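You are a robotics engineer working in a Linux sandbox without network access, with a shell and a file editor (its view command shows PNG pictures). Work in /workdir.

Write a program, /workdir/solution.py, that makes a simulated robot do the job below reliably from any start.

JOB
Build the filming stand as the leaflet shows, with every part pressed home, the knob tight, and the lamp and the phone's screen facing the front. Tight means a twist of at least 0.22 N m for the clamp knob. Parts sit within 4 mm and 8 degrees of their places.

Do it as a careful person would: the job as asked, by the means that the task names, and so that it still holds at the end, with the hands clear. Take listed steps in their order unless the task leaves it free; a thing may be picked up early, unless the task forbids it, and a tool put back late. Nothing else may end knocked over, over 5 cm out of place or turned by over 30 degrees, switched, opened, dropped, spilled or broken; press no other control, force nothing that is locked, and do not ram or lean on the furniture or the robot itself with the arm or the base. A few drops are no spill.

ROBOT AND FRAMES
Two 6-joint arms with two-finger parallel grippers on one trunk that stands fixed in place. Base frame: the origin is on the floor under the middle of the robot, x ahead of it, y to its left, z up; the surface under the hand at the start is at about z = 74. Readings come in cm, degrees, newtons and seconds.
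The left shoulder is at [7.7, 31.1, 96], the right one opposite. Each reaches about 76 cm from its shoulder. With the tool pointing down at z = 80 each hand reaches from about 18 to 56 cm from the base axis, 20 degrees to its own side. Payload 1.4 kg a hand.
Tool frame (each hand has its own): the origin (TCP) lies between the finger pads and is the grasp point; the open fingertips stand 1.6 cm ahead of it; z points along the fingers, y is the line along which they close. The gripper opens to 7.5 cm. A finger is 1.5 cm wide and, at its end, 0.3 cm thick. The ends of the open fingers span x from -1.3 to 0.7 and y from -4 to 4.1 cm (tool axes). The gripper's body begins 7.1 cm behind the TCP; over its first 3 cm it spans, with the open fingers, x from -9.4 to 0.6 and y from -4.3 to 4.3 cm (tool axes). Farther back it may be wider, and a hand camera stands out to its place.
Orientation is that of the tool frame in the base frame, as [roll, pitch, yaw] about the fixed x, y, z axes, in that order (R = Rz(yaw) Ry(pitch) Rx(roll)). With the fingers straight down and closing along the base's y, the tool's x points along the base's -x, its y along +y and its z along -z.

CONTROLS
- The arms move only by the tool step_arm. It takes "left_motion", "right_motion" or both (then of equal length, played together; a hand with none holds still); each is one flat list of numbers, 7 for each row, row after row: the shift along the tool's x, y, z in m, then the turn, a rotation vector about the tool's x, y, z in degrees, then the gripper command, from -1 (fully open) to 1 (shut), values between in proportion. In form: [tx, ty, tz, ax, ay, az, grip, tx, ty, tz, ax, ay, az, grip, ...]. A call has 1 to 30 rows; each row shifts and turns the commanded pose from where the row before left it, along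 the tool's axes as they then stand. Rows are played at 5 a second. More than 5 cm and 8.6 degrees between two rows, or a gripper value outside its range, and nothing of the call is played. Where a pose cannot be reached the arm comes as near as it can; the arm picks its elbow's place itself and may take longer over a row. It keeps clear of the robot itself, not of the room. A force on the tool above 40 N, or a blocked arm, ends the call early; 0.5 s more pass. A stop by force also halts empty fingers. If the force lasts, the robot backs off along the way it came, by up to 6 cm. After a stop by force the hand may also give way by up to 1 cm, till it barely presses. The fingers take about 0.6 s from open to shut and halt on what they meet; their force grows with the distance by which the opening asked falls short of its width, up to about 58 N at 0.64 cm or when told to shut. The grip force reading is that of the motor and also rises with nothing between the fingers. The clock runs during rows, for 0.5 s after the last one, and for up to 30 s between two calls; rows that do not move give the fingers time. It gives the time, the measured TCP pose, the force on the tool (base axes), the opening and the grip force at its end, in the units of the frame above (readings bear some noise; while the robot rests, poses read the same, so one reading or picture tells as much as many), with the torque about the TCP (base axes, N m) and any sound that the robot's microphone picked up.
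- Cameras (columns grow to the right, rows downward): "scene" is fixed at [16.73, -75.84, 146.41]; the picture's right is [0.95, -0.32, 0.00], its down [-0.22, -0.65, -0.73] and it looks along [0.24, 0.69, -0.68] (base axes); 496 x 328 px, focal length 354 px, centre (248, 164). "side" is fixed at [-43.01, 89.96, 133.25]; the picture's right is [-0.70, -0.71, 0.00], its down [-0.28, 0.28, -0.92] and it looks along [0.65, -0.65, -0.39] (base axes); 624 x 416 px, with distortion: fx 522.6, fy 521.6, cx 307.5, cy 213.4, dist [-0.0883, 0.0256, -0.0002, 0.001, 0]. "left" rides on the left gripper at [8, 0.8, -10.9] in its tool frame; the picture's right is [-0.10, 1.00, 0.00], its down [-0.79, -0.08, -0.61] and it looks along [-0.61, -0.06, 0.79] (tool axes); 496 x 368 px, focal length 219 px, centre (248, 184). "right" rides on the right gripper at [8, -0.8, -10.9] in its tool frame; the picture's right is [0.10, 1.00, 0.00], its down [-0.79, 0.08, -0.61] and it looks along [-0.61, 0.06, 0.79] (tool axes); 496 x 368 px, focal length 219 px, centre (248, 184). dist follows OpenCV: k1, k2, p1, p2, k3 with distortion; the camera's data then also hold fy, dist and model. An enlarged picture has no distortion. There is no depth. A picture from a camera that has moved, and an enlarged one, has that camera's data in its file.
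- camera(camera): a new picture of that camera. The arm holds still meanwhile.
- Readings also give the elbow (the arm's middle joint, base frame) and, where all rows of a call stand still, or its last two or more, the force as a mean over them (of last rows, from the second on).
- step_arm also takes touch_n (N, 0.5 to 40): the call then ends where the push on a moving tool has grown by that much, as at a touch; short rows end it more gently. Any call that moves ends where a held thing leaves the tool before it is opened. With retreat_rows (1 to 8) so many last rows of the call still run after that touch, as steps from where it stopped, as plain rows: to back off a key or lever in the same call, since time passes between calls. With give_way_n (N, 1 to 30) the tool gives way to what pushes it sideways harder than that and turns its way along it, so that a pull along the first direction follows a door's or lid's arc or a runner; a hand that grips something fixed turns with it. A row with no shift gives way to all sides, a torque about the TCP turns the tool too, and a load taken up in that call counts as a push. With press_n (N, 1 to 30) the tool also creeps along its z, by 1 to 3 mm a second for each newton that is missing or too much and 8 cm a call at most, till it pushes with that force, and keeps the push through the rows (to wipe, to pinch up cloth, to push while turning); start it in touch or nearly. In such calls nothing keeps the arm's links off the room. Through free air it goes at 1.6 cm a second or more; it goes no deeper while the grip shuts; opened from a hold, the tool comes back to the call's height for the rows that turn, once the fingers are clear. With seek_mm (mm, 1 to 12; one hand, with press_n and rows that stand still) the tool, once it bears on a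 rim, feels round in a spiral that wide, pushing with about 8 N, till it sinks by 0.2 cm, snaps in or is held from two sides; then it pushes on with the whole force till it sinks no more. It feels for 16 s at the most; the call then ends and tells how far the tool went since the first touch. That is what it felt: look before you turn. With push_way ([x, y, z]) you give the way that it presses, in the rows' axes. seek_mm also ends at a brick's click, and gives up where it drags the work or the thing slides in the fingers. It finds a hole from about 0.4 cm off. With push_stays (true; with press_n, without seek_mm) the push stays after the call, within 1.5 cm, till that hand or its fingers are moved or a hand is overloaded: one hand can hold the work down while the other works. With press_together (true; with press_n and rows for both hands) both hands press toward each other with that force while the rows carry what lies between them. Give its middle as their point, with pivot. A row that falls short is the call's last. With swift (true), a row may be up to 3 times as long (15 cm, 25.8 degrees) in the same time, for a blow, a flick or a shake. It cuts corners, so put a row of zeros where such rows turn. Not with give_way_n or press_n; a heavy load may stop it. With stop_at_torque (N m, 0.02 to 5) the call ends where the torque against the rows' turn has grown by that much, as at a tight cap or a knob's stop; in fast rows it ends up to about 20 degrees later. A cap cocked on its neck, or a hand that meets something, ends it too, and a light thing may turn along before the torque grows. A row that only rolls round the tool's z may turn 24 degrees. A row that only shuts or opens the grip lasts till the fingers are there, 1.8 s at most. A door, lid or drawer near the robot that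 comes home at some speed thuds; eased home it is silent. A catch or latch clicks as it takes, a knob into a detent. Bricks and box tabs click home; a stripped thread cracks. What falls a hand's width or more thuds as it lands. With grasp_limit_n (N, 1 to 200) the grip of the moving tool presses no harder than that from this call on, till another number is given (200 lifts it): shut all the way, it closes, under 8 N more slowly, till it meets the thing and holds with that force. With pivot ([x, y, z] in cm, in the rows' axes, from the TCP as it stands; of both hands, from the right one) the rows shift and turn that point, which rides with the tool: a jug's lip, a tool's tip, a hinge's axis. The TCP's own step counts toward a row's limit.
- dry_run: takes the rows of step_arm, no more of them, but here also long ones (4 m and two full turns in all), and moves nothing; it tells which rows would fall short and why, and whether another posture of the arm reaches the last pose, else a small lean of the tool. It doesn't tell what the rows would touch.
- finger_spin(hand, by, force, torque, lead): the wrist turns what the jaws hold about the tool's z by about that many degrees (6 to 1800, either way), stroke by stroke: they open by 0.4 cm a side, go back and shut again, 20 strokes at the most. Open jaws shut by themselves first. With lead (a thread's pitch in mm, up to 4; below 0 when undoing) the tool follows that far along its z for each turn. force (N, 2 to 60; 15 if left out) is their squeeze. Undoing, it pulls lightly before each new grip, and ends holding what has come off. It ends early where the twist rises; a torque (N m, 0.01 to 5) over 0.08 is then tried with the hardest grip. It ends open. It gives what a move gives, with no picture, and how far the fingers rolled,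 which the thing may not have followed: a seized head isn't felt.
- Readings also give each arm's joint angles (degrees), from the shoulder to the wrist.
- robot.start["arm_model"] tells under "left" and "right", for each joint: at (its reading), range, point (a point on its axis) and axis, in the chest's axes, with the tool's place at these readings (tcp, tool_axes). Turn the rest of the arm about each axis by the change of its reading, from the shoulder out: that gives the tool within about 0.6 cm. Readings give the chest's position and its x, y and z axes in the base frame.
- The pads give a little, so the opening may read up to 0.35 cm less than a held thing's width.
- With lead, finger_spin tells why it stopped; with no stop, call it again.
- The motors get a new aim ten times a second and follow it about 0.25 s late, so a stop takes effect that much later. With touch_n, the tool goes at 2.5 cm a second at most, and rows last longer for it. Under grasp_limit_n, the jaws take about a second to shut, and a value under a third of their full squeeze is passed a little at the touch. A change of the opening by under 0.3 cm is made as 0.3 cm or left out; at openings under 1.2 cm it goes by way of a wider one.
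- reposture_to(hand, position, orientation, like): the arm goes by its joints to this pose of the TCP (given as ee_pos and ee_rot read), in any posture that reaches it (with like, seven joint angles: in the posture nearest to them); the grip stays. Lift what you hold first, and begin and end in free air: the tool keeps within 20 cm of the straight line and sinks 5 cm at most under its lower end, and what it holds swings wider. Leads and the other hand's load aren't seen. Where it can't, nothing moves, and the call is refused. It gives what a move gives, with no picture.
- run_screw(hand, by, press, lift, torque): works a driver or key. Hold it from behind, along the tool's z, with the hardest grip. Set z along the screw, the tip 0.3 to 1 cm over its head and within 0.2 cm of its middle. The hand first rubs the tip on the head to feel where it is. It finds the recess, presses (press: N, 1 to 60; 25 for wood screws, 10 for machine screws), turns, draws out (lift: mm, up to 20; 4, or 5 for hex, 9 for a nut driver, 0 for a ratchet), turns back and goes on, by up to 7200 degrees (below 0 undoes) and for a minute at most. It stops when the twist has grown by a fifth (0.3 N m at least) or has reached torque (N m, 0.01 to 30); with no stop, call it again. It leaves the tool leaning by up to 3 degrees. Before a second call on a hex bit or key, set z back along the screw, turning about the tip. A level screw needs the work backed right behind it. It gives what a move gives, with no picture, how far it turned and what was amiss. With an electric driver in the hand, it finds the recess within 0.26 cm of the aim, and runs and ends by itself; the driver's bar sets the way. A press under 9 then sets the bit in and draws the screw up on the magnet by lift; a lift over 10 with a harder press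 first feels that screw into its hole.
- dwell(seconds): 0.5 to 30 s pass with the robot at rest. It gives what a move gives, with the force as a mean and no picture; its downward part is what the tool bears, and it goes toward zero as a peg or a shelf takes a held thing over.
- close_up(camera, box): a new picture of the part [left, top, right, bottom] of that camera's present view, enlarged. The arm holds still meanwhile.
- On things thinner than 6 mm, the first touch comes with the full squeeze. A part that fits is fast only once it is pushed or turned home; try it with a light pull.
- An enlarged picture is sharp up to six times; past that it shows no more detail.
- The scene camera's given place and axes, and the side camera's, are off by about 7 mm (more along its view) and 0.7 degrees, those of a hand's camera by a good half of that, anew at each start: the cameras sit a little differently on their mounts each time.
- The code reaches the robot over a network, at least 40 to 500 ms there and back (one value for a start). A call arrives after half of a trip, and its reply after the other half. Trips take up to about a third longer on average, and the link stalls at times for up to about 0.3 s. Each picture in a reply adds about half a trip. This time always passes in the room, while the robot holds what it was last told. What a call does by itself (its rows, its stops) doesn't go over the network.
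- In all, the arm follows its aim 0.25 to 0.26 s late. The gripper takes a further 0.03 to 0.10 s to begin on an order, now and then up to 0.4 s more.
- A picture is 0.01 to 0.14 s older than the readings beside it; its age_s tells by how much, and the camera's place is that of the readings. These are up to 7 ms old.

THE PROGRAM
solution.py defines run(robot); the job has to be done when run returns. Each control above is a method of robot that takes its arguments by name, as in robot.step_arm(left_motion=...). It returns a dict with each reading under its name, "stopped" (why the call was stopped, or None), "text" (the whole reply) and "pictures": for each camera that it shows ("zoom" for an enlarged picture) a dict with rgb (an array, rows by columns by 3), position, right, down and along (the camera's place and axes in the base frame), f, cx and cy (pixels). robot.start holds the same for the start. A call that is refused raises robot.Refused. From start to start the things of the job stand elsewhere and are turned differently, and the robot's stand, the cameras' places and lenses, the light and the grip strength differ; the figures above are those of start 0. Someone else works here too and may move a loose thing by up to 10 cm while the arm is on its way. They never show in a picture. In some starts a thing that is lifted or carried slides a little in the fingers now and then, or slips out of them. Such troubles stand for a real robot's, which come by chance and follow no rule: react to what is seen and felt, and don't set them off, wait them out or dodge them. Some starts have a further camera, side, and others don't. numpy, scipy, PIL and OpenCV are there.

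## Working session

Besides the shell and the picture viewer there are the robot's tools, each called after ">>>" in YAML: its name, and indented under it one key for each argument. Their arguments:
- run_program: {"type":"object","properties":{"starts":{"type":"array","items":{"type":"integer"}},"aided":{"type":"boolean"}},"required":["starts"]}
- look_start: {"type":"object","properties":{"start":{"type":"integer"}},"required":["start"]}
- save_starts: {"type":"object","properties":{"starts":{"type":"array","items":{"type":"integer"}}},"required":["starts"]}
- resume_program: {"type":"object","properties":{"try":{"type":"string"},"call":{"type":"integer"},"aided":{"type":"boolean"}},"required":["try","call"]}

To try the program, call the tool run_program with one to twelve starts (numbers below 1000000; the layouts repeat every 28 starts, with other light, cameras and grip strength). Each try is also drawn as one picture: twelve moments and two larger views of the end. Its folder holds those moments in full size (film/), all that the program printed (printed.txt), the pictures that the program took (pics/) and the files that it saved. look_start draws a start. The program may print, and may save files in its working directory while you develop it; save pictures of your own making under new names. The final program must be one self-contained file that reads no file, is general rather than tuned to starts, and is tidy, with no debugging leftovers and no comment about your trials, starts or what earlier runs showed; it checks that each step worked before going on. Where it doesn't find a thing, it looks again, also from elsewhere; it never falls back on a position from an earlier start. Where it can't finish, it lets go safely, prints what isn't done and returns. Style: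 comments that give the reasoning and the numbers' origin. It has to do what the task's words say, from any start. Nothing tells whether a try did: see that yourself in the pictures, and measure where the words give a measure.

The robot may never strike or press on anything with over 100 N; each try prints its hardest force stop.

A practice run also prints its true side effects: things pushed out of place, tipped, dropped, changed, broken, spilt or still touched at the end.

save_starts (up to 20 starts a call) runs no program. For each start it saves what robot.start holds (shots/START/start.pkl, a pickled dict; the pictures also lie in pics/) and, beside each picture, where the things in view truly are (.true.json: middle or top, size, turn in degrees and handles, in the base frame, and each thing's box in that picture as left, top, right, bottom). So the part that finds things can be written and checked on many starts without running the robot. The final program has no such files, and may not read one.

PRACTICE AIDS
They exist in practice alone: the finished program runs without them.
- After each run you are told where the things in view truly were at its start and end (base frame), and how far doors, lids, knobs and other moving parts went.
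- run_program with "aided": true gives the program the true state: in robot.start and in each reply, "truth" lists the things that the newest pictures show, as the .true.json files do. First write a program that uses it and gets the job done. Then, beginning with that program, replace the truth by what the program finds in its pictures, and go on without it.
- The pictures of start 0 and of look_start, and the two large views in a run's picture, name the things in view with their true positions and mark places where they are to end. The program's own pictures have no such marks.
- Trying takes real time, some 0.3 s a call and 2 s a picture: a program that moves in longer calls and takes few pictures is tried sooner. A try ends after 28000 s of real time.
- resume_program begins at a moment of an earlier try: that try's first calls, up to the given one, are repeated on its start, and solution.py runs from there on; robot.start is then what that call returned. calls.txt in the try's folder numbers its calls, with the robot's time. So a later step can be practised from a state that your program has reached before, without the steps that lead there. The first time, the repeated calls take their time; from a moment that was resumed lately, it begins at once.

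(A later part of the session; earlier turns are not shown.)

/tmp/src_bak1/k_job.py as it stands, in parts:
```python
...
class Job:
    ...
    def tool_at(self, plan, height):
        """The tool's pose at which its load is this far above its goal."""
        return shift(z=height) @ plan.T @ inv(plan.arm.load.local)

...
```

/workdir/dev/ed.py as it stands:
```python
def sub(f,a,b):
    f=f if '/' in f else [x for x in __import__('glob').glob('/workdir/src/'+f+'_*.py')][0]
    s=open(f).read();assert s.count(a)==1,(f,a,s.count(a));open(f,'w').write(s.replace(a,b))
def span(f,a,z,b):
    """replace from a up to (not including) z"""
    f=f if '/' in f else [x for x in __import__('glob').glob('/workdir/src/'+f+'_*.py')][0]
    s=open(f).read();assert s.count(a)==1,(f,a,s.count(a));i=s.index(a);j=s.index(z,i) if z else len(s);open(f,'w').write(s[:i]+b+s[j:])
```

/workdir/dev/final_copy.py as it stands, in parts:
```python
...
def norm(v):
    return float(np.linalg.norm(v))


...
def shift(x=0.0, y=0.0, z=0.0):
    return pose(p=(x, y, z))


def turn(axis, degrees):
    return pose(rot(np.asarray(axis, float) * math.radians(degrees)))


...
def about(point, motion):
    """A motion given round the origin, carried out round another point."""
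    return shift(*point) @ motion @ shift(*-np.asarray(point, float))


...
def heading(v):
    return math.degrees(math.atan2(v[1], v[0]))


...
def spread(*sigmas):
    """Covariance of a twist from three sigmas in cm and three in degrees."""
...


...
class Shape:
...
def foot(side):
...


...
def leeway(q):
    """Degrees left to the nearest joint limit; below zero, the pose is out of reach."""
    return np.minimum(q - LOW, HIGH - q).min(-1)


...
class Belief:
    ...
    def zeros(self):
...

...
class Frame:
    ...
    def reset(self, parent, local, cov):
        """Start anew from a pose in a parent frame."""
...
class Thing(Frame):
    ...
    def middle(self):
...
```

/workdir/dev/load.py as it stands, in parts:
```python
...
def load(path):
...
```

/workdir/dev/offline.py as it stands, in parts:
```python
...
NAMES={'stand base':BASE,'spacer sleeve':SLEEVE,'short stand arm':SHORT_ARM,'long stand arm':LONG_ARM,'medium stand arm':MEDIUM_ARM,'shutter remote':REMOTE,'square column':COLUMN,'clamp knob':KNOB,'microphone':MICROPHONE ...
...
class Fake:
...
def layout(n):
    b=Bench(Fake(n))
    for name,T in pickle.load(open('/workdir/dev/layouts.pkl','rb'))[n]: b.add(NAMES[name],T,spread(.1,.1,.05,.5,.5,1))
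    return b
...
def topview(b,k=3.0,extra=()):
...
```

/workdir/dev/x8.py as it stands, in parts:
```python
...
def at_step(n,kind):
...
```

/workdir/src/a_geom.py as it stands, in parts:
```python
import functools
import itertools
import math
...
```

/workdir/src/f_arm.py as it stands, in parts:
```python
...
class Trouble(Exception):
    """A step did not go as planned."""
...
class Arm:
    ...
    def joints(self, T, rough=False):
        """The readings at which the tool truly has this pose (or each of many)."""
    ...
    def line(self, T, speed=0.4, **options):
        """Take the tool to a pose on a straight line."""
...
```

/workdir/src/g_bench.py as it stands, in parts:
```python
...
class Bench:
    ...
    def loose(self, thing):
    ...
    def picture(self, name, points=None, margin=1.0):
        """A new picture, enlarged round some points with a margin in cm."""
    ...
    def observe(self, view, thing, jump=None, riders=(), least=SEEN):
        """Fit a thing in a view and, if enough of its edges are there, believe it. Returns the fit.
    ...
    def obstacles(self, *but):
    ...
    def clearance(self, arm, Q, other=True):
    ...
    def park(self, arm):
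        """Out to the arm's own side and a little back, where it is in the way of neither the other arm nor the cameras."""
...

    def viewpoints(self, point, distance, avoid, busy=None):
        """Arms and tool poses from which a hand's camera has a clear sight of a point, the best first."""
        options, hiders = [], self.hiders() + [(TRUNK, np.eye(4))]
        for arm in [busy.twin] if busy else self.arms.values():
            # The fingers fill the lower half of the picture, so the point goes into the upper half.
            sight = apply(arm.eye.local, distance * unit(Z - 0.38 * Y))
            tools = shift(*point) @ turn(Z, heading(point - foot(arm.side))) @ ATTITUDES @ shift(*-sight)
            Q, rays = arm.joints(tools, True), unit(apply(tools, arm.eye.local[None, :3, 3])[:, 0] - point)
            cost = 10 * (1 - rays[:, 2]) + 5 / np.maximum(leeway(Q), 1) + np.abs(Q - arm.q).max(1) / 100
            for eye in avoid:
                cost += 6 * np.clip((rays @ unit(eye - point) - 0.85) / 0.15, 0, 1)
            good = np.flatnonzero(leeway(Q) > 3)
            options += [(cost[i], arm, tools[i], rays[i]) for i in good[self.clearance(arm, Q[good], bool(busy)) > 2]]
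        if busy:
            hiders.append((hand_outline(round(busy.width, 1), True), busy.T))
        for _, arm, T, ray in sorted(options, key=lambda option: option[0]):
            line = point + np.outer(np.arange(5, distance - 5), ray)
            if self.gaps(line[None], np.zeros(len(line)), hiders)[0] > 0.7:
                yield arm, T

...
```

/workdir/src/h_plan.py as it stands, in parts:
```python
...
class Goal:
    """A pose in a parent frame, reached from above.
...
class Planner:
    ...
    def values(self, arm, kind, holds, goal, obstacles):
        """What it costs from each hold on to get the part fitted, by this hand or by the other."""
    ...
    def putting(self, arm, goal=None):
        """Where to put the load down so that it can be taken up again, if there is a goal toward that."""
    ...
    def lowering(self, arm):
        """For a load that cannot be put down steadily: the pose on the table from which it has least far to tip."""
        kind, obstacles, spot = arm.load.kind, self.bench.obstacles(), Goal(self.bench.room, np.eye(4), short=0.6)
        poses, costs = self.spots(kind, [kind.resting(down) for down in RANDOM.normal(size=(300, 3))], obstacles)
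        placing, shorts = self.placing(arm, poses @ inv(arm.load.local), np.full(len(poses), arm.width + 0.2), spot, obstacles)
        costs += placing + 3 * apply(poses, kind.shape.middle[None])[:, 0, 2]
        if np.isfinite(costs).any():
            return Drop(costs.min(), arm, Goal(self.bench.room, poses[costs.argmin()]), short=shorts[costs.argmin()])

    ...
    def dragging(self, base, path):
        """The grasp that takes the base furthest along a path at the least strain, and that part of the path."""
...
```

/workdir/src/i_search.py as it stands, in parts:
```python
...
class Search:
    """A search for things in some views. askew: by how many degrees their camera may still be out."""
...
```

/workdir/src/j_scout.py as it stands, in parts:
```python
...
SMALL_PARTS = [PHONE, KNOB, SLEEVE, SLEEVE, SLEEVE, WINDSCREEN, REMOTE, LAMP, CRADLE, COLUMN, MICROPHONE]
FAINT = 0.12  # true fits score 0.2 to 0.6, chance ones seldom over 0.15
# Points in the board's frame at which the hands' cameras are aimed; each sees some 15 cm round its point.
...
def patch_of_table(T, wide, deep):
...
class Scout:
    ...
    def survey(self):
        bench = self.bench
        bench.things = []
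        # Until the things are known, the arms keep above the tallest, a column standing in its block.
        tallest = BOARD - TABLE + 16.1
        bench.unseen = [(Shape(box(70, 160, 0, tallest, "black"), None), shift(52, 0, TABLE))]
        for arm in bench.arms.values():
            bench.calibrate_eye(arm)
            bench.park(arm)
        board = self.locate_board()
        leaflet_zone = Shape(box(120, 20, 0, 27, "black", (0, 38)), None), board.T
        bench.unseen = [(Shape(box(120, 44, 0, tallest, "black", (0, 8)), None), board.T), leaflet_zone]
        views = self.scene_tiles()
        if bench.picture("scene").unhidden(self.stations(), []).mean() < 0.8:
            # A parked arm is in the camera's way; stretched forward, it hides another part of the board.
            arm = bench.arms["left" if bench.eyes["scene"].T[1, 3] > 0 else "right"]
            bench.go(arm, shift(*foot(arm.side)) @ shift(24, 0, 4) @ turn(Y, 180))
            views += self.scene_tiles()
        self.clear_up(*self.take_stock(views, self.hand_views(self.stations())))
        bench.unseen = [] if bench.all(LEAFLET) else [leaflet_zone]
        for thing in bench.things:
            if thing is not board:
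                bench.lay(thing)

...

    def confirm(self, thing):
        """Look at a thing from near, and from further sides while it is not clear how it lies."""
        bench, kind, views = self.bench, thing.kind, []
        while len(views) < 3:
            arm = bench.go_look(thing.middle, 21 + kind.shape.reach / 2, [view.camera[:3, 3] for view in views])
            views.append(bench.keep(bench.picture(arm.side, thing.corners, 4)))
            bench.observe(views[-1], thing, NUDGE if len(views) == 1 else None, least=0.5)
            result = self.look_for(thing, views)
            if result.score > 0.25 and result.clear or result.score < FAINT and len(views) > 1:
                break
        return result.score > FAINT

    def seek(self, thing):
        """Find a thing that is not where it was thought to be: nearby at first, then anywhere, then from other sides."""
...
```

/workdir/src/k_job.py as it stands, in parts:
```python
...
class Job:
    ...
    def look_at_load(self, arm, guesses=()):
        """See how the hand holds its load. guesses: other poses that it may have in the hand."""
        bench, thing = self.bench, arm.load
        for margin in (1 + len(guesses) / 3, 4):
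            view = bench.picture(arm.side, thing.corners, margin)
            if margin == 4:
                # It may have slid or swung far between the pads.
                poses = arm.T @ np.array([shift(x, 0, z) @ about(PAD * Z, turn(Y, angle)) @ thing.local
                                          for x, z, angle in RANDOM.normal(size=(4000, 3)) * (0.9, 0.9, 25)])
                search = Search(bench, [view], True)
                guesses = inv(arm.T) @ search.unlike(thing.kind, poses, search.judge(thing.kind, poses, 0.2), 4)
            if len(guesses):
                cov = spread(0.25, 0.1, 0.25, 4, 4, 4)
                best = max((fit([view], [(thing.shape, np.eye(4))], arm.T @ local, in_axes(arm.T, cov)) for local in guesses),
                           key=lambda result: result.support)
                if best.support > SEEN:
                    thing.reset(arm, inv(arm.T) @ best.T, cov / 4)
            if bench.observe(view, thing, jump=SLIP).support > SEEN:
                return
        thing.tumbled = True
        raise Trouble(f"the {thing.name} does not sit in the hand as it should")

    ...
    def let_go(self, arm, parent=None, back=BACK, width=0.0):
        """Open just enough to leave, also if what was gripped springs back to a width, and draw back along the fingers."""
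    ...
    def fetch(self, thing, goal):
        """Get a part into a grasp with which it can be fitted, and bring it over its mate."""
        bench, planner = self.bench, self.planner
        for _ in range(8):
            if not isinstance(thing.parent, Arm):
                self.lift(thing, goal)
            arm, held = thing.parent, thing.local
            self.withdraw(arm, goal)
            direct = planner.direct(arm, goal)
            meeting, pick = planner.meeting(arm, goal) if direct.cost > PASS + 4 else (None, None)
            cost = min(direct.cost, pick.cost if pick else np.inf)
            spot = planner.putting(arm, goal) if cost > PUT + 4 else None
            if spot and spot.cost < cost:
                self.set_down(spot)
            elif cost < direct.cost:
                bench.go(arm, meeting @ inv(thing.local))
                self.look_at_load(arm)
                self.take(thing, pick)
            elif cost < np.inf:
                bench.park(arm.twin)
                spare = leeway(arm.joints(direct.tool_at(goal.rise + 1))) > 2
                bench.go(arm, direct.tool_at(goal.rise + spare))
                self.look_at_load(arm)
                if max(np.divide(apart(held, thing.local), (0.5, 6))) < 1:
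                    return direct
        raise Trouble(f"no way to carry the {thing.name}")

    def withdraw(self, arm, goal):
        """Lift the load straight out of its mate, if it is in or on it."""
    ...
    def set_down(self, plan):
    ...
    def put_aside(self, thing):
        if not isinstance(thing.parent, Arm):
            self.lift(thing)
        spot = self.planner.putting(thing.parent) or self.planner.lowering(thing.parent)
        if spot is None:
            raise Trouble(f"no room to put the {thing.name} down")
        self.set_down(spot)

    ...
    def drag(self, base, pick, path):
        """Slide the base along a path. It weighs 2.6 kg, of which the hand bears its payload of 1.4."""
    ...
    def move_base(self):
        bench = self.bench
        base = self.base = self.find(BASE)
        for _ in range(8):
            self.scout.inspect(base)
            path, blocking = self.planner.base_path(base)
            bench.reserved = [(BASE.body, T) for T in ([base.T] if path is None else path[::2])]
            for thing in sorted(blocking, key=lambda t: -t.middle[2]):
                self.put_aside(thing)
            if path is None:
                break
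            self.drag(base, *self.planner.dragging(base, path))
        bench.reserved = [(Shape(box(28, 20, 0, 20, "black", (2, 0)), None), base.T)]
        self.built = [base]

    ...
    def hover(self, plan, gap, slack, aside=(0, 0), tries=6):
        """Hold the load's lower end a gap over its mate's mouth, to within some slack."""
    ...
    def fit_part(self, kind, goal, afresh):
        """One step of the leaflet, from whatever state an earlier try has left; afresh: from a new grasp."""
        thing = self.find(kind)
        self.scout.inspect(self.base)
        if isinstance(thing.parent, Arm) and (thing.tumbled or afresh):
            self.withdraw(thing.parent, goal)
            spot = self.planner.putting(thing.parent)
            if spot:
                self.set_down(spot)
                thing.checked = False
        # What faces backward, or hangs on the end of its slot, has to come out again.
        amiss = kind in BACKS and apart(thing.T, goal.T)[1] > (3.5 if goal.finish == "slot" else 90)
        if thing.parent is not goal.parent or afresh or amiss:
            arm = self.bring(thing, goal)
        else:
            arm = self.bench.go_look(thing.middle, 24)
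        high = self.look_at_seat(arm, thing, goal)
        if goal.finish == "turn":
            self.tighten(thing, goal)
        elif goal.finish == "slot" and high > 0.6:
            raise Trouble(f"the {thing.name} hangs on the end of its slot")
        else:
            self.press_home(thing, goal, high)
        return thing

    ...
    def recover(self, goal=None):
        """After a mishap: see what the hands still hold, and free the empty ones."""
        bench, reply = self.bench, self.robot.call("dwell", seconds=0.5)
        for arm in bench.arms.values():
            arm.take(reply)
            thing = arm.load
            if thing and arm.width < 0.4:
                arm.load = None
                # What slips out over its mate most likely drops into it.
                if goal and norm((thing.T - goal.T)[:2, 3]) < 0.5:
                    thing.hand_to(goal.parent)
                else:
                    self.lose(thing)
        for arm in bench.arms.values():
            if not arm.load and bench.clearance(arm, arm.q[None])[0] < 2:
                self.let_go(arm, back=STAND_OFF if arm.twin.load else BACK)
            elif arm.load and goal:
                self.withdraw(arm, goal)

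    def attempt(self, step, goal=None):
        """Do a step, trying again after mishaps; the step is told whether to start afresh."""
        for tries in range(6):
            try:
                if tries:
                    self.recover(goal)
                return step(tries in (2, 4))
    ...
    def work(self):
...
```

```bash
cd /workdir && cat > /tmp/e4.py <<'EOF'
from ed import *
# --- board tracking and neighbours
sub('j','''    def confirm(self, thing):''','''    def follow_board(self):
        """The board is loose, and may have crept along with the base. Its ends show that best, with what stands on them."""
        bench, board = self.bench, self.bench.board
        for name, x in itertools.product(bench.eyes.keys() - SIDES, (-27, 27)):
            bench.observe(bench.picture(name, patch_of_table(board.T @ shift(x), 34, 39)), board, CREEP)

    def look_round(self, arm, thing):
        """See the large things near a thing from the same place, since the hand has to pass them closely."""
        bench = self.bench
        near = [t for t in bench.things if t.kind in BULKY and t is not thing and bench.loose(t) and norm(t.middle - thing.middle) < 20]
        view = bench.picture(arm.side) if near else None
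        for other in near:
            bench.observe(view, other, CREEP, least=0.5)

    def confirm(self, thing):''')
sub('j','''                break
        return result.score > FAINT
''','''                break
        self.look_round(arm, thing)
        return result.score > FAINT
''')
sub('j','''FAINT = 0.12''','''BULKY = (PARTS_BLOCK, PHONE_BLOCK, PHONE)
CREEP = spread(0.8, 0.8, 0, 0, 0, 1.5)  # how far the board may be dragged along
FAINT = 0.12''')
sub('k','''            self.drag(base, *self.planner.dragging(base, path))
''','''            self.drag(base, *self.planner.dragging(base, path))
            self.scout.follow_board()
''')
# --- fallbacks
sub('h','''        kind, obstacles, spot = arm.load.kind, self.bench.obstacles(), Goal(self.bench.room, np.eye(4), short=0.6)
        poses, costs''','''        kind, obstacles, spot = arm.load.kind, self.bench.obstacles(), Goal(self.bench.room, np.eye(4), short=0.6)
        poses, costs''')
sub('k','''            spot = planner.putting(arm, goal) if cost > PUT + 4 else None
            if spot and spot.cost < cost:
                self.set_down(spot)
''','''            spot = planner.putting(arm, goal) if cost > PUT + 4 else None
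            if spot and spot.cost < cost:
                self.set_down(spot)
            elif cost == np.inf and thing.kind.steady:
                self.put_aside(thing)
''')
sub('k','''        if isinstance(thing.parent, Arm) and (thing.tumbled or afresh):
            self.withdraw(thing.parent, goal)
            spot = self.planner.putting(thing.parent)
            if spot:
                self.set_down(spot)
                thing.checked = False
''','''        if isinstance(thing.parent, Arm) and (thing.tumbled or afresh) and kind.steady:
            self.withdraw(thing.parent, goal)
            self.put_aside(thing)
            thing.checked = False
''')
sub('k','''            elif arm.load and goal:
                self.withdraw(arm, goal)
''','''            elif arm.load and goal:
                self.withdraw(arm, goal)
        for arm in bench.arms.values():
            if arm.load and arm.load.tumbled and not arm.twin.load:
                # Up in free air, less lies behind it to confuse the picture.
                bench.park(arm.twin)
                bench.stretch(arm)
                self.look_at_load(arm)
''')
sub('k','''            if bench.observe(view, thing, jump=SLIP).support > SEEN:
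                return
''','''            if bench.observe(view, thing, jump=SLIP).support > SEEN:
                thing.tumbled = False
                return
''')
sub('g','''    def viewpoints(''','''    def stretch(self, arm):
        """Straight ahead of the arm's foot, high over the table."""
        self.go(arm, shift(*foot(arm.side)) @ shift(26, 0, 4) @ turn(Y, 180))

    def viewpoints(''')
sub('j','''            bench.go(arm, shift(*foot(arm.side)) @ shift(24, 0, 4) @ turn(Y, 180))
''','''            bench.stretch(arm)
''')
EOF
./py /tmp/e4.py && sed -n '/def recover/,/def look_over/p' src/k_job.py && cat src/f_arm.py | sed -n 1,209p
```

```text
    def recover(self, goal=None):
        """After a mishap: see what the hands still hold, and free the empty ones."""
        bench, reply = self.bench, self.robot.call("dwell", seconds=0.5)
        for arm in bench.arms.values():
            arm.take(reply)
            thing = arm.load
            if thing and arm.width < 0.4:
                arm.load = None
                # What slips out over its mate most likely drops into it.
                if goal and norm((thing.T - goal.T)[:2, 3]) < 0.5:
                    thing.hand_to(goal.parent)
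                else:
                    self.lose(thing)
        for arm in bench.arms.values():
            if not arm.load and bench.clearance(arm, arm.q[None])[0] < 2:
                self.let_go(arm, back=STAND_OFF if arm.twin.load else BACK)
            elif arm.load and goal:
                self.withdraw(arm, goal)
        for arm in bench.arms.values():
            if arm.load and arm.load.tumbled and not arm.twin.load:
                # Up in free air, less lies behind it to confuse the picture.
                bench.park(arm.twin)
                bench.stretch(arm)
                self.look_at_load(arm)

    def attempt(self, step, goal=None):
        """Do a step, trying again after mishaps; the step is told whether to start afresh."""
        for tries in range(6):
            try:
                if tries:
                    self.recover(goal)
                return step(tries in (2, 4))
            except Exception as trouble:
                print(f"Trying again: {trouble}.")
        raise Trouble("six tries have failed")

    def look_over(self):
from e_belief import *

# --------------------------------------------------------------------------------------
# One arm. Its joints are springs with dry friction, so it is commanded joint by joint: a
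# moving joint is led by its friction, and a force is asked for as a stretch of the springs.
# The figures are per joint, measured by moving the arm to and fro and pressing on the table.
# --------------------------------------------------------------------------------------
FRICTION = np.array([0.38, 0.38, 0.38, 0.6, 0.62, 0.6])  # degrees of stretch at which an unloaded joint slips
STIFFNESS = np.radians([80, 80, 80, 10, 10, 10])         # N m for each degree of stretch
FLEX = np.array([0, 0.05, 0.02, 0.5, 0.7, 0.45])         # unread degrees for each N m of load
BACKLASH = np.array([0.16, 0.06, 0.02, 0.045, 0.05, 0.04])
WOBBLE = np.eye(6) * 0.1 ** 2                            # what these leave unexplained
WIDEST, FULL_GRIP = 7.5, 200                             # the widest opening; the limit that lifts all limits


class Trouble(Exception):
    """A step did not go as planned."""


def camera_pose(picture):
    u, _, v = np.linalg.svd(np.array([picture["right"], picture["down"], picture["along"]]).T)
    return pose(u @ v, picture["position"])


class Link:
    """The robot, with an ear for catches: they snap as they take, and pop as they let go."""

    def __init__(self, robot):
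        self.robot, self.start, self.Refused, self.open_catches = robot, robot.start, robot.Refused, 0

    def call(self, control, **arguments):
        reply = getattr(self.robot, control)(**arguments)
        heard = str(reply.get("heard"))
        self.open_catches += heard.count("pop") - heard.count("snap")
        return reply


class Arm:
    """Also the frame of its tool. Joint angles are always those that the motors read."""

    def __init__(self, robot, side, room):
        self.robot, self.side, self.belief = robot, side, room.belief
        self.offsets = self.belief.add(np.diag([0.45, 0.5, 0.45, 2.3, 1.9, 2.5]) ** 2)
        self.flex = self.belief.add(np.diag(0.3 * FLEX + 0.01) ** 2)
        self.wobble = self.belief.add(WOBBLE)
        self.root = Frame(room, shift(*foot(side)) @ turn(Y, -0.7), spread(1.0, 0.3, 0.4, 0.4, 0.6, 0.1))
        self.load, self.opening, self.slack = None, WIDEST, np.zeros(6)
        self.q = inverse(self._read_pose(robot.start), side)
        self.take(robot.start)
        self.mount = inv(self._read_pose(robot.start)) @ camera_pose(robot.start["pictures"][side])
        self.eye = Frame(self, self.mount, spread(0.4, 0.3, 0.45, 0.3, 0.3, 0.3))
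        self.aim = None  # the commanded joint angles, while they are known
        self.twin = None  # the other arm

    # ---- where the arm truly is

    def _weight(self, q):
        return gravity_torques(chain(q, self.side), self.load.kind.mass if self.load else 0.0)

    def _error(self, q):
        x = self.belief.x
        return x[self.offsets] + x[self.wobble] + (FLEX + x[self.flex]) * self._weight(q) - self.slack

    def frames(self, q):
        return self.root.T @ shift(*-foot(self.side)) @ chain(q + self._error(q), self.side)

    def joints(self, T, rough=False):
        """The readings at which the tool truly has this pose (or each of many)."""
        q = inverse(shift(*foot(self.side)) @ inv(self.root.T) @ T, self.side)
        return q - (self.belief.x[self.offsets] if rough else self._error(q))

    @property
    def T(self):
        key = self.q.tobytes(), self.slack.tobytes(), self.belief.x[:self.root.slot.stop].tobytes(), self.load
        if getattr(self, "_key", None) != key:
            self._key, self._frames = key, self.frames(self.q)
        return self._frames[6]

    def jacobian(self, point):
        H, J = self.root.jacobian(point), joint_twists(self.frames(self.q), point)
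        H[:, self.offsets], H[:, self.wobble], H[:, self.flex] = J, J, J * self._weight(self.q)
        return H

    # ---- readings

    def _read_pose(self, reply):
        return euler_pose(reply[self.side + "_ee_pos"], reply[self.side + "_ee_rot"])

    def take(self, reply, way=()):
        self.reply, self.width = reply, reply[self.side + "_width"]
        self.moved_to(self._read_pose(reply), way)

    def moved_to(self, read_pose, way=()):
        """Note new readings; the way there tells on which side of its backlash each joint lies."""
        q = inverse(read_pose, self.side)
        self.slack = np.clip(self.slack + q - self.q, -BACKLASH, BACKLASH)
        for passed in way:
            self.slack = np.where(np.abs(q - passed) > 0.8, BACKLASH * np.sign(q - passed), self.slack)
        self.belief.fade(self.wobble, math.exp(-norm(q - self.q) / 40), WOBBLE)
        self.q = q

    # ---- commands

    def resync(self):
        """Make the command known again, and free of any push, by commanding the pose that is read."""
        T = forward(self.rest(self.q), self.side)
        try:
            self.take(self.robot.call("reposture_to", hand=self.side, position=T[:3, 3].tolist(), orientation=euler_angles(T).tolist()))
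            self.aim = inverse(T, self.side)
        except self.robot.Refused:
            self.aim = self.rest(self.q)

    def rest(self, q, force=(0, 0, 0)):
        """The command under which the arm stays at q, bears its load and exerts a force at the TCP."""
        frames = chain(q, self.side)
        weight = 9.81 * self.load.kind.mass if self.load else 0.0
        return q + torques(frames, frames[..., 6, :3, 3], np.asarray(force) + weight * Z) / STIFFNESS

    def friction(self, q):
        """The stretch that keeps each joint sliding; it grows by an eighth of the joint's load."""
        return FRICTION + np.abs(self._weight(q)) / 8 / STIFFNESS

    def play(self, aims, **options):
        """Command these joint angles, one row each. False if the robot stopped short."""
        if self.aim is None:
            self.resync()
        poses = forward(np.vstack([self.aim, aims]), self.side)
        steps = []
        for A, B in zip(poses, poses[1:]):
            far, angle = apart(A, B)
            between_rows = slide(A, B, max(1, math.ceil(max(far / 4.8, angle / 8.3))))
            steps += list(inv(between_rows[:-1]) @ between_rows[1:])
        grip = 1 - 2 * self.opening / WIDEST
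        rows = [[*D[:3, 3] / 100, *np.degrees(rotvec(D[:3, :3])), grip] for D in steps]
        way = [self.q] + list(aims[:-3])
        for first in range(0, len(rows), 30):
            reply = self.robot.call("step_arm", **{self.side + "_motion": np.ravel(rows[first:first + 30]).tolist()}, **options)
            self.take(reply, way if first + 30 >= len(rows) else ())
            short = reply["stopped"] or any("out of reach" in key for key in reply)
            self.aim = None if short else np.array(aims[-1])
            if reply["stopped"]:
                # A stop resets the commands of both arms.
                self.twin.aim = None
            if self.load and self.width < 0.4:
                self.aim = None
                raise Trouble(f"the {self.load.name} slipped out of the hand")
            if short:
                return False
        return True

    def follow(self, way, speed=1.0, force=(0, 0, 0), **options):
        """Go through joint waypoints, easing in and out; at speed 1 a row is 3.5 cm or 6 degrees."""
        way = np.vstack([self.q, way])
        poses = forward(way, self.side)
        lengths = [max(far / 3.5, angle / 6, np.abs(b - a).max() / 6) + 1e-6
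                   for a, b, A, B in zip(way, way[1:], poses, poses[1:]) for far, angle in [apart(A, B)]]
        marks, stops = np.r_[0, np.cumsum(lengths)], [0.0]
        while stops[-1] < marks[-1]:
            done = stops[-1]
            stops.append(done + min(speed, 0.25 + 0.6 * done, 0.08 + 0.4 * (marks[-1] - done)))
        Q = np.array([np.interp(stops, marks, joint) for joint in way.T]).T
        # A joint is led only while it has further to go than its shortest slip.
        pace = np.diff(Q, axis=0)
        lead = self.friction(Q[1:]) * np.sign(pace) * (np.abs(pace) > 0.01) * (np.ptp(Q, axis=0) > 0.25)
        return self.play(self.rest(Q[1:], force) + lead, **options)

    def line(self, T, speed=0.4, **options):
        """Take the tool to a pose on a straight line."""
        return self.follow(self.joints(slide(self.T, T, 1 + int(apart(self.T, T)[0]))[1:]), speed, **options)

    def settle(self, T, point, allowed, tries=6):
        """Bring the tool to a pose. allowed: the covariance of a harmless error about the point.

        A joint slips by no less than 0.3 degrees and stops some 0.12 degrees from its aim, so
        each try moves only those few joints that promise the smallest error.
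        """
        weights = inv(np.linalg.cholesky(allowed))
        boost = np.zeros(6)
        for _ in range(tries + 1):
            error = weights @ lever(point - self.T[:3, 3]) @ between(self.T, T)
            if norm(error) < 1 or _ == tries:
                break
            J = weights @ joint_twists(self.frames(self.q), point)
            best = norm(error) ** 2, np.zeros(6)
            for chosen in map(np.array, itertools.product((0, 1), repeat=6)):
                step = np.linalg.solve((J * chosen).T @ (J * chosen) + 0.01 * np.eye(6), (J * chosen).T @ error)
                step = np.sign(step) * np.maximum(np.abs(step), 0.3) * chosen
                left = norm(J @ step - error) ** 2 + ((0.12 * J * chosen) ** 2).sum()
                best = min(best, (left, step), key=lambda option: option[0])
            step, before = best[1], self.q
            if not step.any():
                break
            self.play([self.rest(self.q + step) + np.sign(step) * (self.friction(self.q) + boost)] * 2)
            boost = np.where((step != 0) & (np.abs(self.q - before) < 0.1), boost + 0.22, 0)
        if norm(error) > 4:
            # So large a miss tells that the command is not what it is thought to be.
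            self.aim = None
        return norm(error)

    def grip(self, opening, limit=FULL_GRIP):
        """Work the fingers, and wait until they are there or bear on something, with a force up to the limit."""
        self.opening, before = float(np.clip(opening, 0, WIDEST)), np.inf
        for _ in range(6):
            self.play([self.rest(self.q)], grasp_limit_n=limit)
            force = self.reply[self.side + "_gripper_force"]
            bearing = self.width > self.opening and (force > 20 or force > limit / 2 and self.width > before - 0.1)
            if bearing or abs(self.width - self.opening) < 0.3:
                break
            before = self.width
```

```bash
cd /workdir && cat > /tmp/e5.py <<'EOF'
from ed import *
sub('k','''            self.put_aside(thing)
            thing.checked = False
''','''            spot = self.planner.putting(thing.parent) or thing.tumbled and self.planner.lowering(thing.parent)
            if spot:
                self.set_down(spot)
                thing.checked = False
''')
sub('k','''        spot = self.planner.putting(thing.parent) or self.planner.lowering(thing.parent)
        if spot is None:
''','''        spot = self.planner.putting(thing.parent)
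        if spot is None:
            spot, thing.tumbled = self.planner.lowering(thing.parent), True
        if spot is None:
''')
sub('k','''                # Up in free air, less lies behind it to confuse the picture.
                bench.park(arm.twin)
                bench.stretch(arm)
                self.look_at_load(arm)
''','''                # Up in free air, less lies behind it to confuse the picture.
                with contextlib.suppress(Trouble):
                    bench.park(arm.twin)
                    bench.stretch(arm)
                    self.look_at_load(arm)
''')
sub('k','''        for tries in range(6):
            try:''','''        for tries in range(9):
            try:''')
sub('k','step(tries in (2, 4))','step(tries in (2, 4, 6))')
sub('k','six tries have failed','nine tries have failed')
sub('a','import functools\n','import contextlib\nimport functools\n')
EOF
./py /tmp/e5.py; head -20 src/a_geom.py; cat dev/simjob.py | head -60; grep -n "tumbled" src/i_search.py src/e_belief.py; cat dev/build.py
```

```text
import contextlib
import functools
import itertools
import math

import cv2
import numpy as np
from scipy.spatial import ConvexHull, cKDTree

cv2.setNumThreads(1)

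# --------------------------------------------------------------------------------------
# Rigid motions. Lengths are in cm, angles in degrees unless a name says otherwise.
# --------------------------------------------------------------------------------------
X, Y, Z = np.eye(3)


def unit(v):
    return v / np.maximum(np.linalg.norm(v, axis=-1, keepdims=True), 1e-12)

from offline import *
from h_plan import *
I=np.eye(6)*.01;V=len(sys.argv)<5
def hold(th,p):
    a=p.arm;a.load=th;a.width=p.width-.2;a.q=a.joints(shift(z=3)@th.T@p.grasp);th.reset(a,inv(p.grasp),I)
def drop(b,a,parent,local): th=a.load;a.load=None;th.reset(parent,local,I);a.q=a.home
def why(b,pl,th):
    H=all_holds(th.kind);f=lambda o:sum(len(finite(pl.picking(a,th.T@H.poses,H.widths,o)[0])) for a in pl.arms)
    o=[t.name for t in b.things if t is not th and norm(t.middle-th.middle)<20 and f(b.obstacles(th,t))]
    return f"NOPICK@{th.middle[:2].round()} reach {sum(len(finite(strain(a,th.T@H.poses,2.5))) for a in pl.arms)} alone {f([(b.board.kind.body,b.board.T)])} {o}"
def run(n):
    b=layout(n);pl=Planner(b);base=get(b,BASE)[0];placed={};done=[];o=[];t0=time.time()
    for a in pl.arms: a.q=a.home=inverse(shift(*foot(a.side))@turn(Z,85*SIDES[a.side])@shift(22,0,4)@turn(Y,180),a.side)
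    path,blocking=pl.base_path(base);path=base.T[None] if path is None else path;b.reserved=[(BASE.body,T) for T in path[::2]]
    o.append(f'{apply(path[-1],(0,2.5,0))[:2].round()}')
    for th in blocking:
        p=pl.pick(th)
        if not p: o.append(f'\n   clear {th.name} {why(b,pl,th)}\n  ');b.things.remove(th) if 0 else None;continue
        T=th.T;hold(th,p);d=pl.putting(p.arm);o.append('-'+th.name[:2] if d else f'\n   NOSPOT {th.name}\n  ');drop(b,p.arm,b.room,d.T if d else T)
    while len(path)>1:
        try: p,far=pl.dragging(base,path);far=len(far)
        except Trouble: o.append('NO DRAG');base.reset(b.room,path[-1],I);break
        o.append(f'>{p.arm.side[0]}{slant(base.T@p.grasp):.0f}');path=path[far-1:];base.reset(b.room,path[0],I)
    b.reserved=[(Shape(box(28,20,0,20,"black",(2,0)),None),base.T)]
    for kind,goal in leaflet(base,placed):
        th=min([t for t in get(b,kind) if t not in done],key=lambda t:norm(t.middle-goal.T[:3,3]));e=kind.name[:2]+':';a=None
        for k in range(5):
            if a is None:
                p=pl.pick(th,goal)
                if not p: e=f'\n   {kind.name} {why(b,pl,th)}\n  ';break
                hold(th,p);a=p.arm;e+=a.side[0]+'*'*p.skewed
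            d=pl.direct(a,goal);T,m=pl.meeting(a,goal) if d.cost>PASS+4 else (None,None)
            best=min(d.cost,m.cost if m else np.inf);s=pl.putting(a,goal) if kind.steady and best>PUT+4 else None
            if s and s.cost<best: drop(b,a,b.room,s.T);a=None;e+='_'
            elif m and m.cost<d.cost: drop(b,a,b.room,T);hold(th,m);a=m.arm;e+=a.side[0]
            elif d.cost<np.inf: e+=f'{slant(d.T@inv(th.local)):.0f}';break
            else: e=f'\n   {kind.name} STUCK {e}\n  ';break
        if a: drop(b,a,b.room,np.eye(4))
        o.append(e);th.reset(goal.parent,goal.local,I);placed[kind]=th;done.append(th)
    if not V: o=[e for e in o if '\n' in e or '*' in e or 'NO' in e or (':' in e and int(''.join(c for c in e if c.isdigit()) or 0)>30)]
    print(n,*o,f'{time.time()-t0:.0f}s',flush=True)
if __name__=='__main__':
    for n in sys.argv[1:]: run(int(n))
src/i_search.py:181:    def __init__(self, bench, views, tumbled=False, askew=0.0):
src/i_search.py:182:        self.bench, self.tumbled, self.askew, self.clues = bench, tumbled, askew, [Clues(view, bench) for view in views]
src/i_search.py:207:        return np.where((np.abs(poses[:, 2, 2] - kind.rests[0][2, 2]) < 0.5) | (poses[:, 2, 2] > 0.9) | self.tumbled, 1, 0.7)
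src/i_search.py:273:            poses = clue.guess(kind, self.bench, self.level) if kind is not PHONE or self.tumbled else ()
src/e_belief.py:110:        self.tumbled = False  # it has fallen, and may lie any way up
"""build.py final|dev : write solution.py"""
import sys,glob,re
HEAD='''"""Build the filming stand of the leaflet with two soft arms and their cameras.

The things are found by fitting their shapes to the edges in the pictures. One Kalman filter holds
their poses together with the errors of the arms and the cameras. For each part a planner chooses
a grasp, a pass to the other hand or a stop on the table. The part is then tapped into its seat,
pressed or screwed home, and looked at. Each step is tried again from whatever a mishap has left.
"""
'''
def final():
    out=[HEAD]
    for f in sorted(glob.glob('/workdir/src/[a-z]_*.py')):
        s=open(f).read()
        m=re.match(r'from [a-z]_\w+ import \*\n+',s)
        out.append(('\n\n'+s[m.end():] if m else s).rstrip('\n')+'\n')
    return ''.join(out)
DEV="import sys; sys.path[:0]=['/workdir/dev','/workdir/src']\nimport aid\ndef run(robot): aid.main(robot)\n"
if __name__=='__main__':
    open('/workdir/solution.py','w').write(final() if sys.argv[1]=='final' else DEV)
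    open('/workdir/dev/final_copy.py','w').write(final())
```

```bash
cd /workdir && cat > dev/kin.py <<'EOF'
# the real Job logic with a perfect, blind robot: finds planner dead ends
from offline import *
import k_job,traceback
from k_job import *
OUT=[];I=np.eye(6)*1e-4
class R: support=1;count=100;score=.5;clear=True
class V:
    def __init__(s,b,n): s.camera=b.eyes[n].T;s.name=n
def play(a,aims,**k): return True
def follow(a,way,speed=1,force=0,**k):
    way=np.array(way)
    if leeway(way).min()<-1.5: OUT.append(f'!reach{leeway(way).min():.0f}:{traceback.extract_stack()[-3].name}')
    a.q=way[-1];return True
def settle(a,T,*x,**k): a.q=a.joints(T);return 0
def grip(a,o,limit=0):
    a.opening=float(np.clip(o,0,WIDEST))
    if o>0: a.width=a.opening
    elif not a.load: a.width=a.want
Arm.play,Arm.follow,Arm.settle,Arm.grip=play,follow,settle,grip
Bench.picture=lambda b,n,*a,**k:V(b,n);Bench.observe=lambda *a,**k:R;Bench.keep=lambda b,v:v
Scout.look_for=lambda *a:R
Scout.survey=lambda s:None
def grasp(j,t,p,f=Job.grasp):
    p.arm.want=p.width-.2;OUT.append(p.arm.side[0].upper()+'*'*p.skewed+(f'{p.ease:.0f}' if p.ease>7 else ''));f(j,t,p)
Job.grasp=grasp
def look(j,arm,guesses=()):
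    t=arm.load
    if len(guesses) or not getattr(t,'slipped',None) is arm:
        t.slipped=arm;t.reset(arm,shift(*RANDOM.normal(size=3)*(.1,0,.1))@about(PAD*Z,turn(Y,RANDOM.normal()*2))@t.local,I)
Job.look_at_load=look
def tap(j,plan,aside):
    j.hover(plan,.3,.05);plan.arm.line(plan.tool_at(plan.goal.depth-.75));return np.zeros((2,2))
Job.tap=tap
def push(j,arm): j.robot.open_catches=0
Job.push=push
def tighten(j,knob,goal):
    arm,stroke=j.planner.stroke(knob);j.bench.park(arm.twin);j.bench.go(arm,knob.T@stroke[0]@shift(z=-BACK));OUT.append(f'stroke{len(stroke)}')
Job.tighten=tighten
Job.look_for_hang=lambda j,v,t,g:.9
def sd(j,p,f=Job.set_down): OUT.append('put');f(j,p)
Job.set_down=sd
def fp(j,k,g,a,f=Job.fit_part): OUT.append('|'+k.name[:4]);return f(j,k,g,a)
Job.fit_part=fp
Search.__init__=lambda *a,**k:None;Search.facing=lambda *a:1
def call(l,c,**k): raise Trouble('recover')
def recover(j,goal=None):
    for arm in j.bench.arms.values():
        if not arm.load and j.bench.clearance(arm,arm.q[None])[0]<2: j.let_go(arm)
Job.recover=recover
def pr(*a):
    OUT.append('<<'+' '.join(map(str,a)).replace('Trying again: ','')+'>>')
    if sys.exc_info()[0] and sys.exc_info()[0] is not Trouble: OUT.append(traceback.format_exc())
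k_job.print=pr
def route(b,arm,goal,f=Bench.route):
    Q=f(b,arm,goal);c=b.clearance(arm,Q);e=b.clearance(arm,np.array([arm.q,goal]))
    if c.min()<min(.3,e.min()-.3): OUT.append(f'!route{c.min():.1f}')
    return Q
Bench.route=route
def go(n,seed=0):
    t0=time.time();rng=np.random.default_rng(n+1000*seed);j=Job(Fake(n));b=j.bench
    for name,T in pickle.load(open('/workdir/dev/layouts.pkl','rb'))[n]: b.add(NAMES[name],T,I)
    if b.board.T[0,1]<0: b.board.reset(b.room,b.board.T@turn(Z,180),I)
    b.unseen=[(Shape(box(120,20,0,27,"black",(0,38)),None),b.board.T)]
    for t in b.things:
        t.sure=True
        if t is not b.board: b.lay(t)
    for a in b.arms.values():
        b.belief.x[a.offsets]=rng.normal(size=6)*[.45,.5,.45,2.3,1.9,2.5];a.q=a.joints(shift(*foot(a.side))@turn(Z,105*SIDES[a.side])@shift(19,0,4)@turn(Y,180))
    OUT.clear()
    try: j.work()
    except Trouble as e: OUT.append(f'GIVEUP {e}')
    print(n,*OUT,f'{time.time()-t0:.0f}s',flush=True)
if __name__=='__main__':
    for n in sys.argv[1:]: go(int(n))
EOF
timeout 500 ./py dev/kin.py 4 & timeout 500 ./py dev/kin.py 10; wait
```

```text
4 L put L put L L |shut R |colu R L |slee L |shor L |slee L |long L |slee L |medi L |clam L stroke40 |crad R |lamp R* put R L |micr R* put R L |phon R |wind R L 39s
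10 L put L |shut R |colu R* L L |slee L |shor L |slee L |long L |slee L |medi L |clam L stroke40 |crad R* L |lamp R |micr R* L |phon R |wind R L 41s
```

```bash
cd /workdir && (./py dev/kin.py 0 1 2 3 5 6 7 8 9 11 12 13 14 > /tmp/k1.txt 2>&1 &) ; (./py dev/kin.py 15 16 17 18 19 20 21 22 23 24 25 26 27 > /tmp/k2.txt 2>&1 &) ; cat > /tmp/t.py <<'EOF'
from x8 import *
ims=[]
for n,k in ((9,CRADLE),(17,WINDSCREEN)):
    b,t=at_step(n,k);ims.append(topview(b,7));print(n,t.T.round(2),t.middle)
    print([(x.name,x.middle.round(1)) for x in b.things if norm(x.middle-t.middle)<25], b.board.T[:3,3],heading(b.board.T[:,0]))
cv2.imwrite('v/a.png',np.vstack(ims)[...,::-1])
EOF
./py /tmp/t.py
```

```text
9 [[ -0.05   0.22   0.97  67.35]
 [  1.     0.01   0.05 -18.09]
 [ -0.     0.97  -0.22  75.68]
 [  0.     0.     0.     1.  ]] [ 69.  -18.   75.3]
[('phone', array([ 56.8, -15. ,  78.6])), ('microphone', array([64. , -1.1, 75.7])), ('lamp', array([ 55.6, -35. ,  78.7])), ('cradle', array([ 69. , -18. ,  75.3])), ('phone block', array([ 56.8, -17. ,  75.7])), ('parts block', array([ 55.5, -32. ,  75.7]))] [51.08  1.1  74.  ] -91.0
17 [[-0.02  0.45  0.89 69.72]
 [-0.01 -0.89  0.45 -7.71]
 [ 1.    0.    0.02 75.47]
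 [ 0.    0.    0.    1.  ]] [71.5 -6.8 75.5]
[('windscreen', array([71.5, -6.8, 75.5])), ('phone block', array([ 55.6, -10.3,  75.7]))] [49.7  7.7 74. ] -91.0
```

View /workdir/v/a.png

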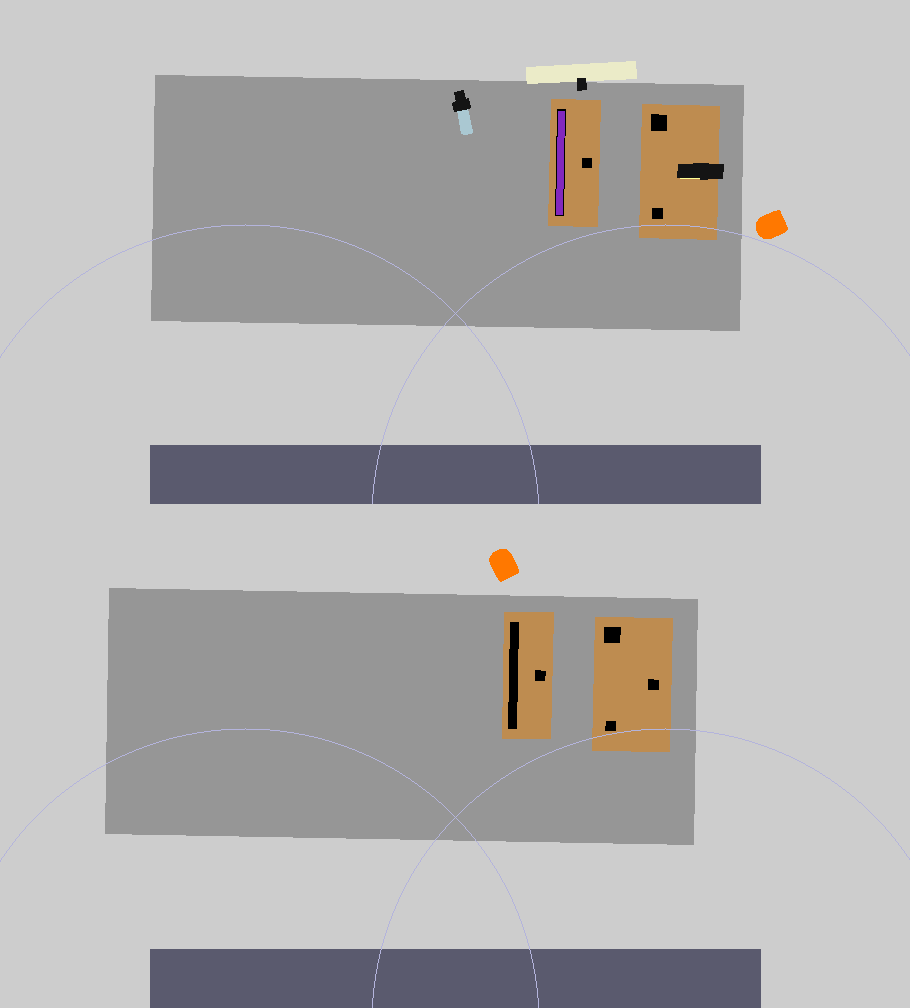

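```bash
cd /workdir && cat /tmp/k1.txt /tmp/k2.txt; ./l2 121 "STEP cradle" | grep -v "adopt" | head -40
```

```text
0 L put L put L |shut L |colu R* put R L |slee L |shor L |slee L |long L |slee L |medi L |clam L stroke41 |crad R |lamp R L |micr L put R L |phon R |wind R put R L 42s
15 L put L put L L |shut R |colu R* L |slee L |shor L |slee L |long L |slee L |medi L put L |clam L stroke41 |crad R L |lamp R |micr L put R L |phon R |wind R L 35s
runs/055_start121
[705 t=1604 cpu=162] STEP cradle 
[709 t=1618 cpu=175] SAYS Trying again: no way to take the cradle.
[710 t=1633 cpu=175] STEP cradle 
[714 t=1641 cpu=191] SAYS Trying again: no way to take the cradle.
[715 t=1658 cpu=191] STEP cradle afresh
[717 t=1661 cpu=206] SAYS Trying again: no way to take the cradle.
[718 t=1677 cpu=206] STEP cradle 
[722 t=1684 cpu=215] GRASP cradle right cost 21.2 slant 47 skew at [69.4 -17.9 75.2] grip [5.69 -1.55 1.65]
[737 t=1719 cpu=215] SAYS Trying again: the fingers did not close on the cradle as planned.
[740 t=1724 cpu=215] STEP cradle afresh
[742 t=1728 cpu=228] GRASP cradle right cost 27.3 slant 46 skew at [71.2 -17.2 75.] grip [5.49 -1.43 1.54]
[758 t=1766 cpu=228] SAYS Trying again: the fingers did not close on the cradle as planned.
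[761 t=1771 cpu=228] STEP cradle 
[763 t=1774 cpu=241] SAYS Trying again: no way to take the cradle.
[763 t=1774 cpu=241] SAYS Giving up: six tries have failed. Not done: cradle, lamp, microphone, phone, windscreen
```

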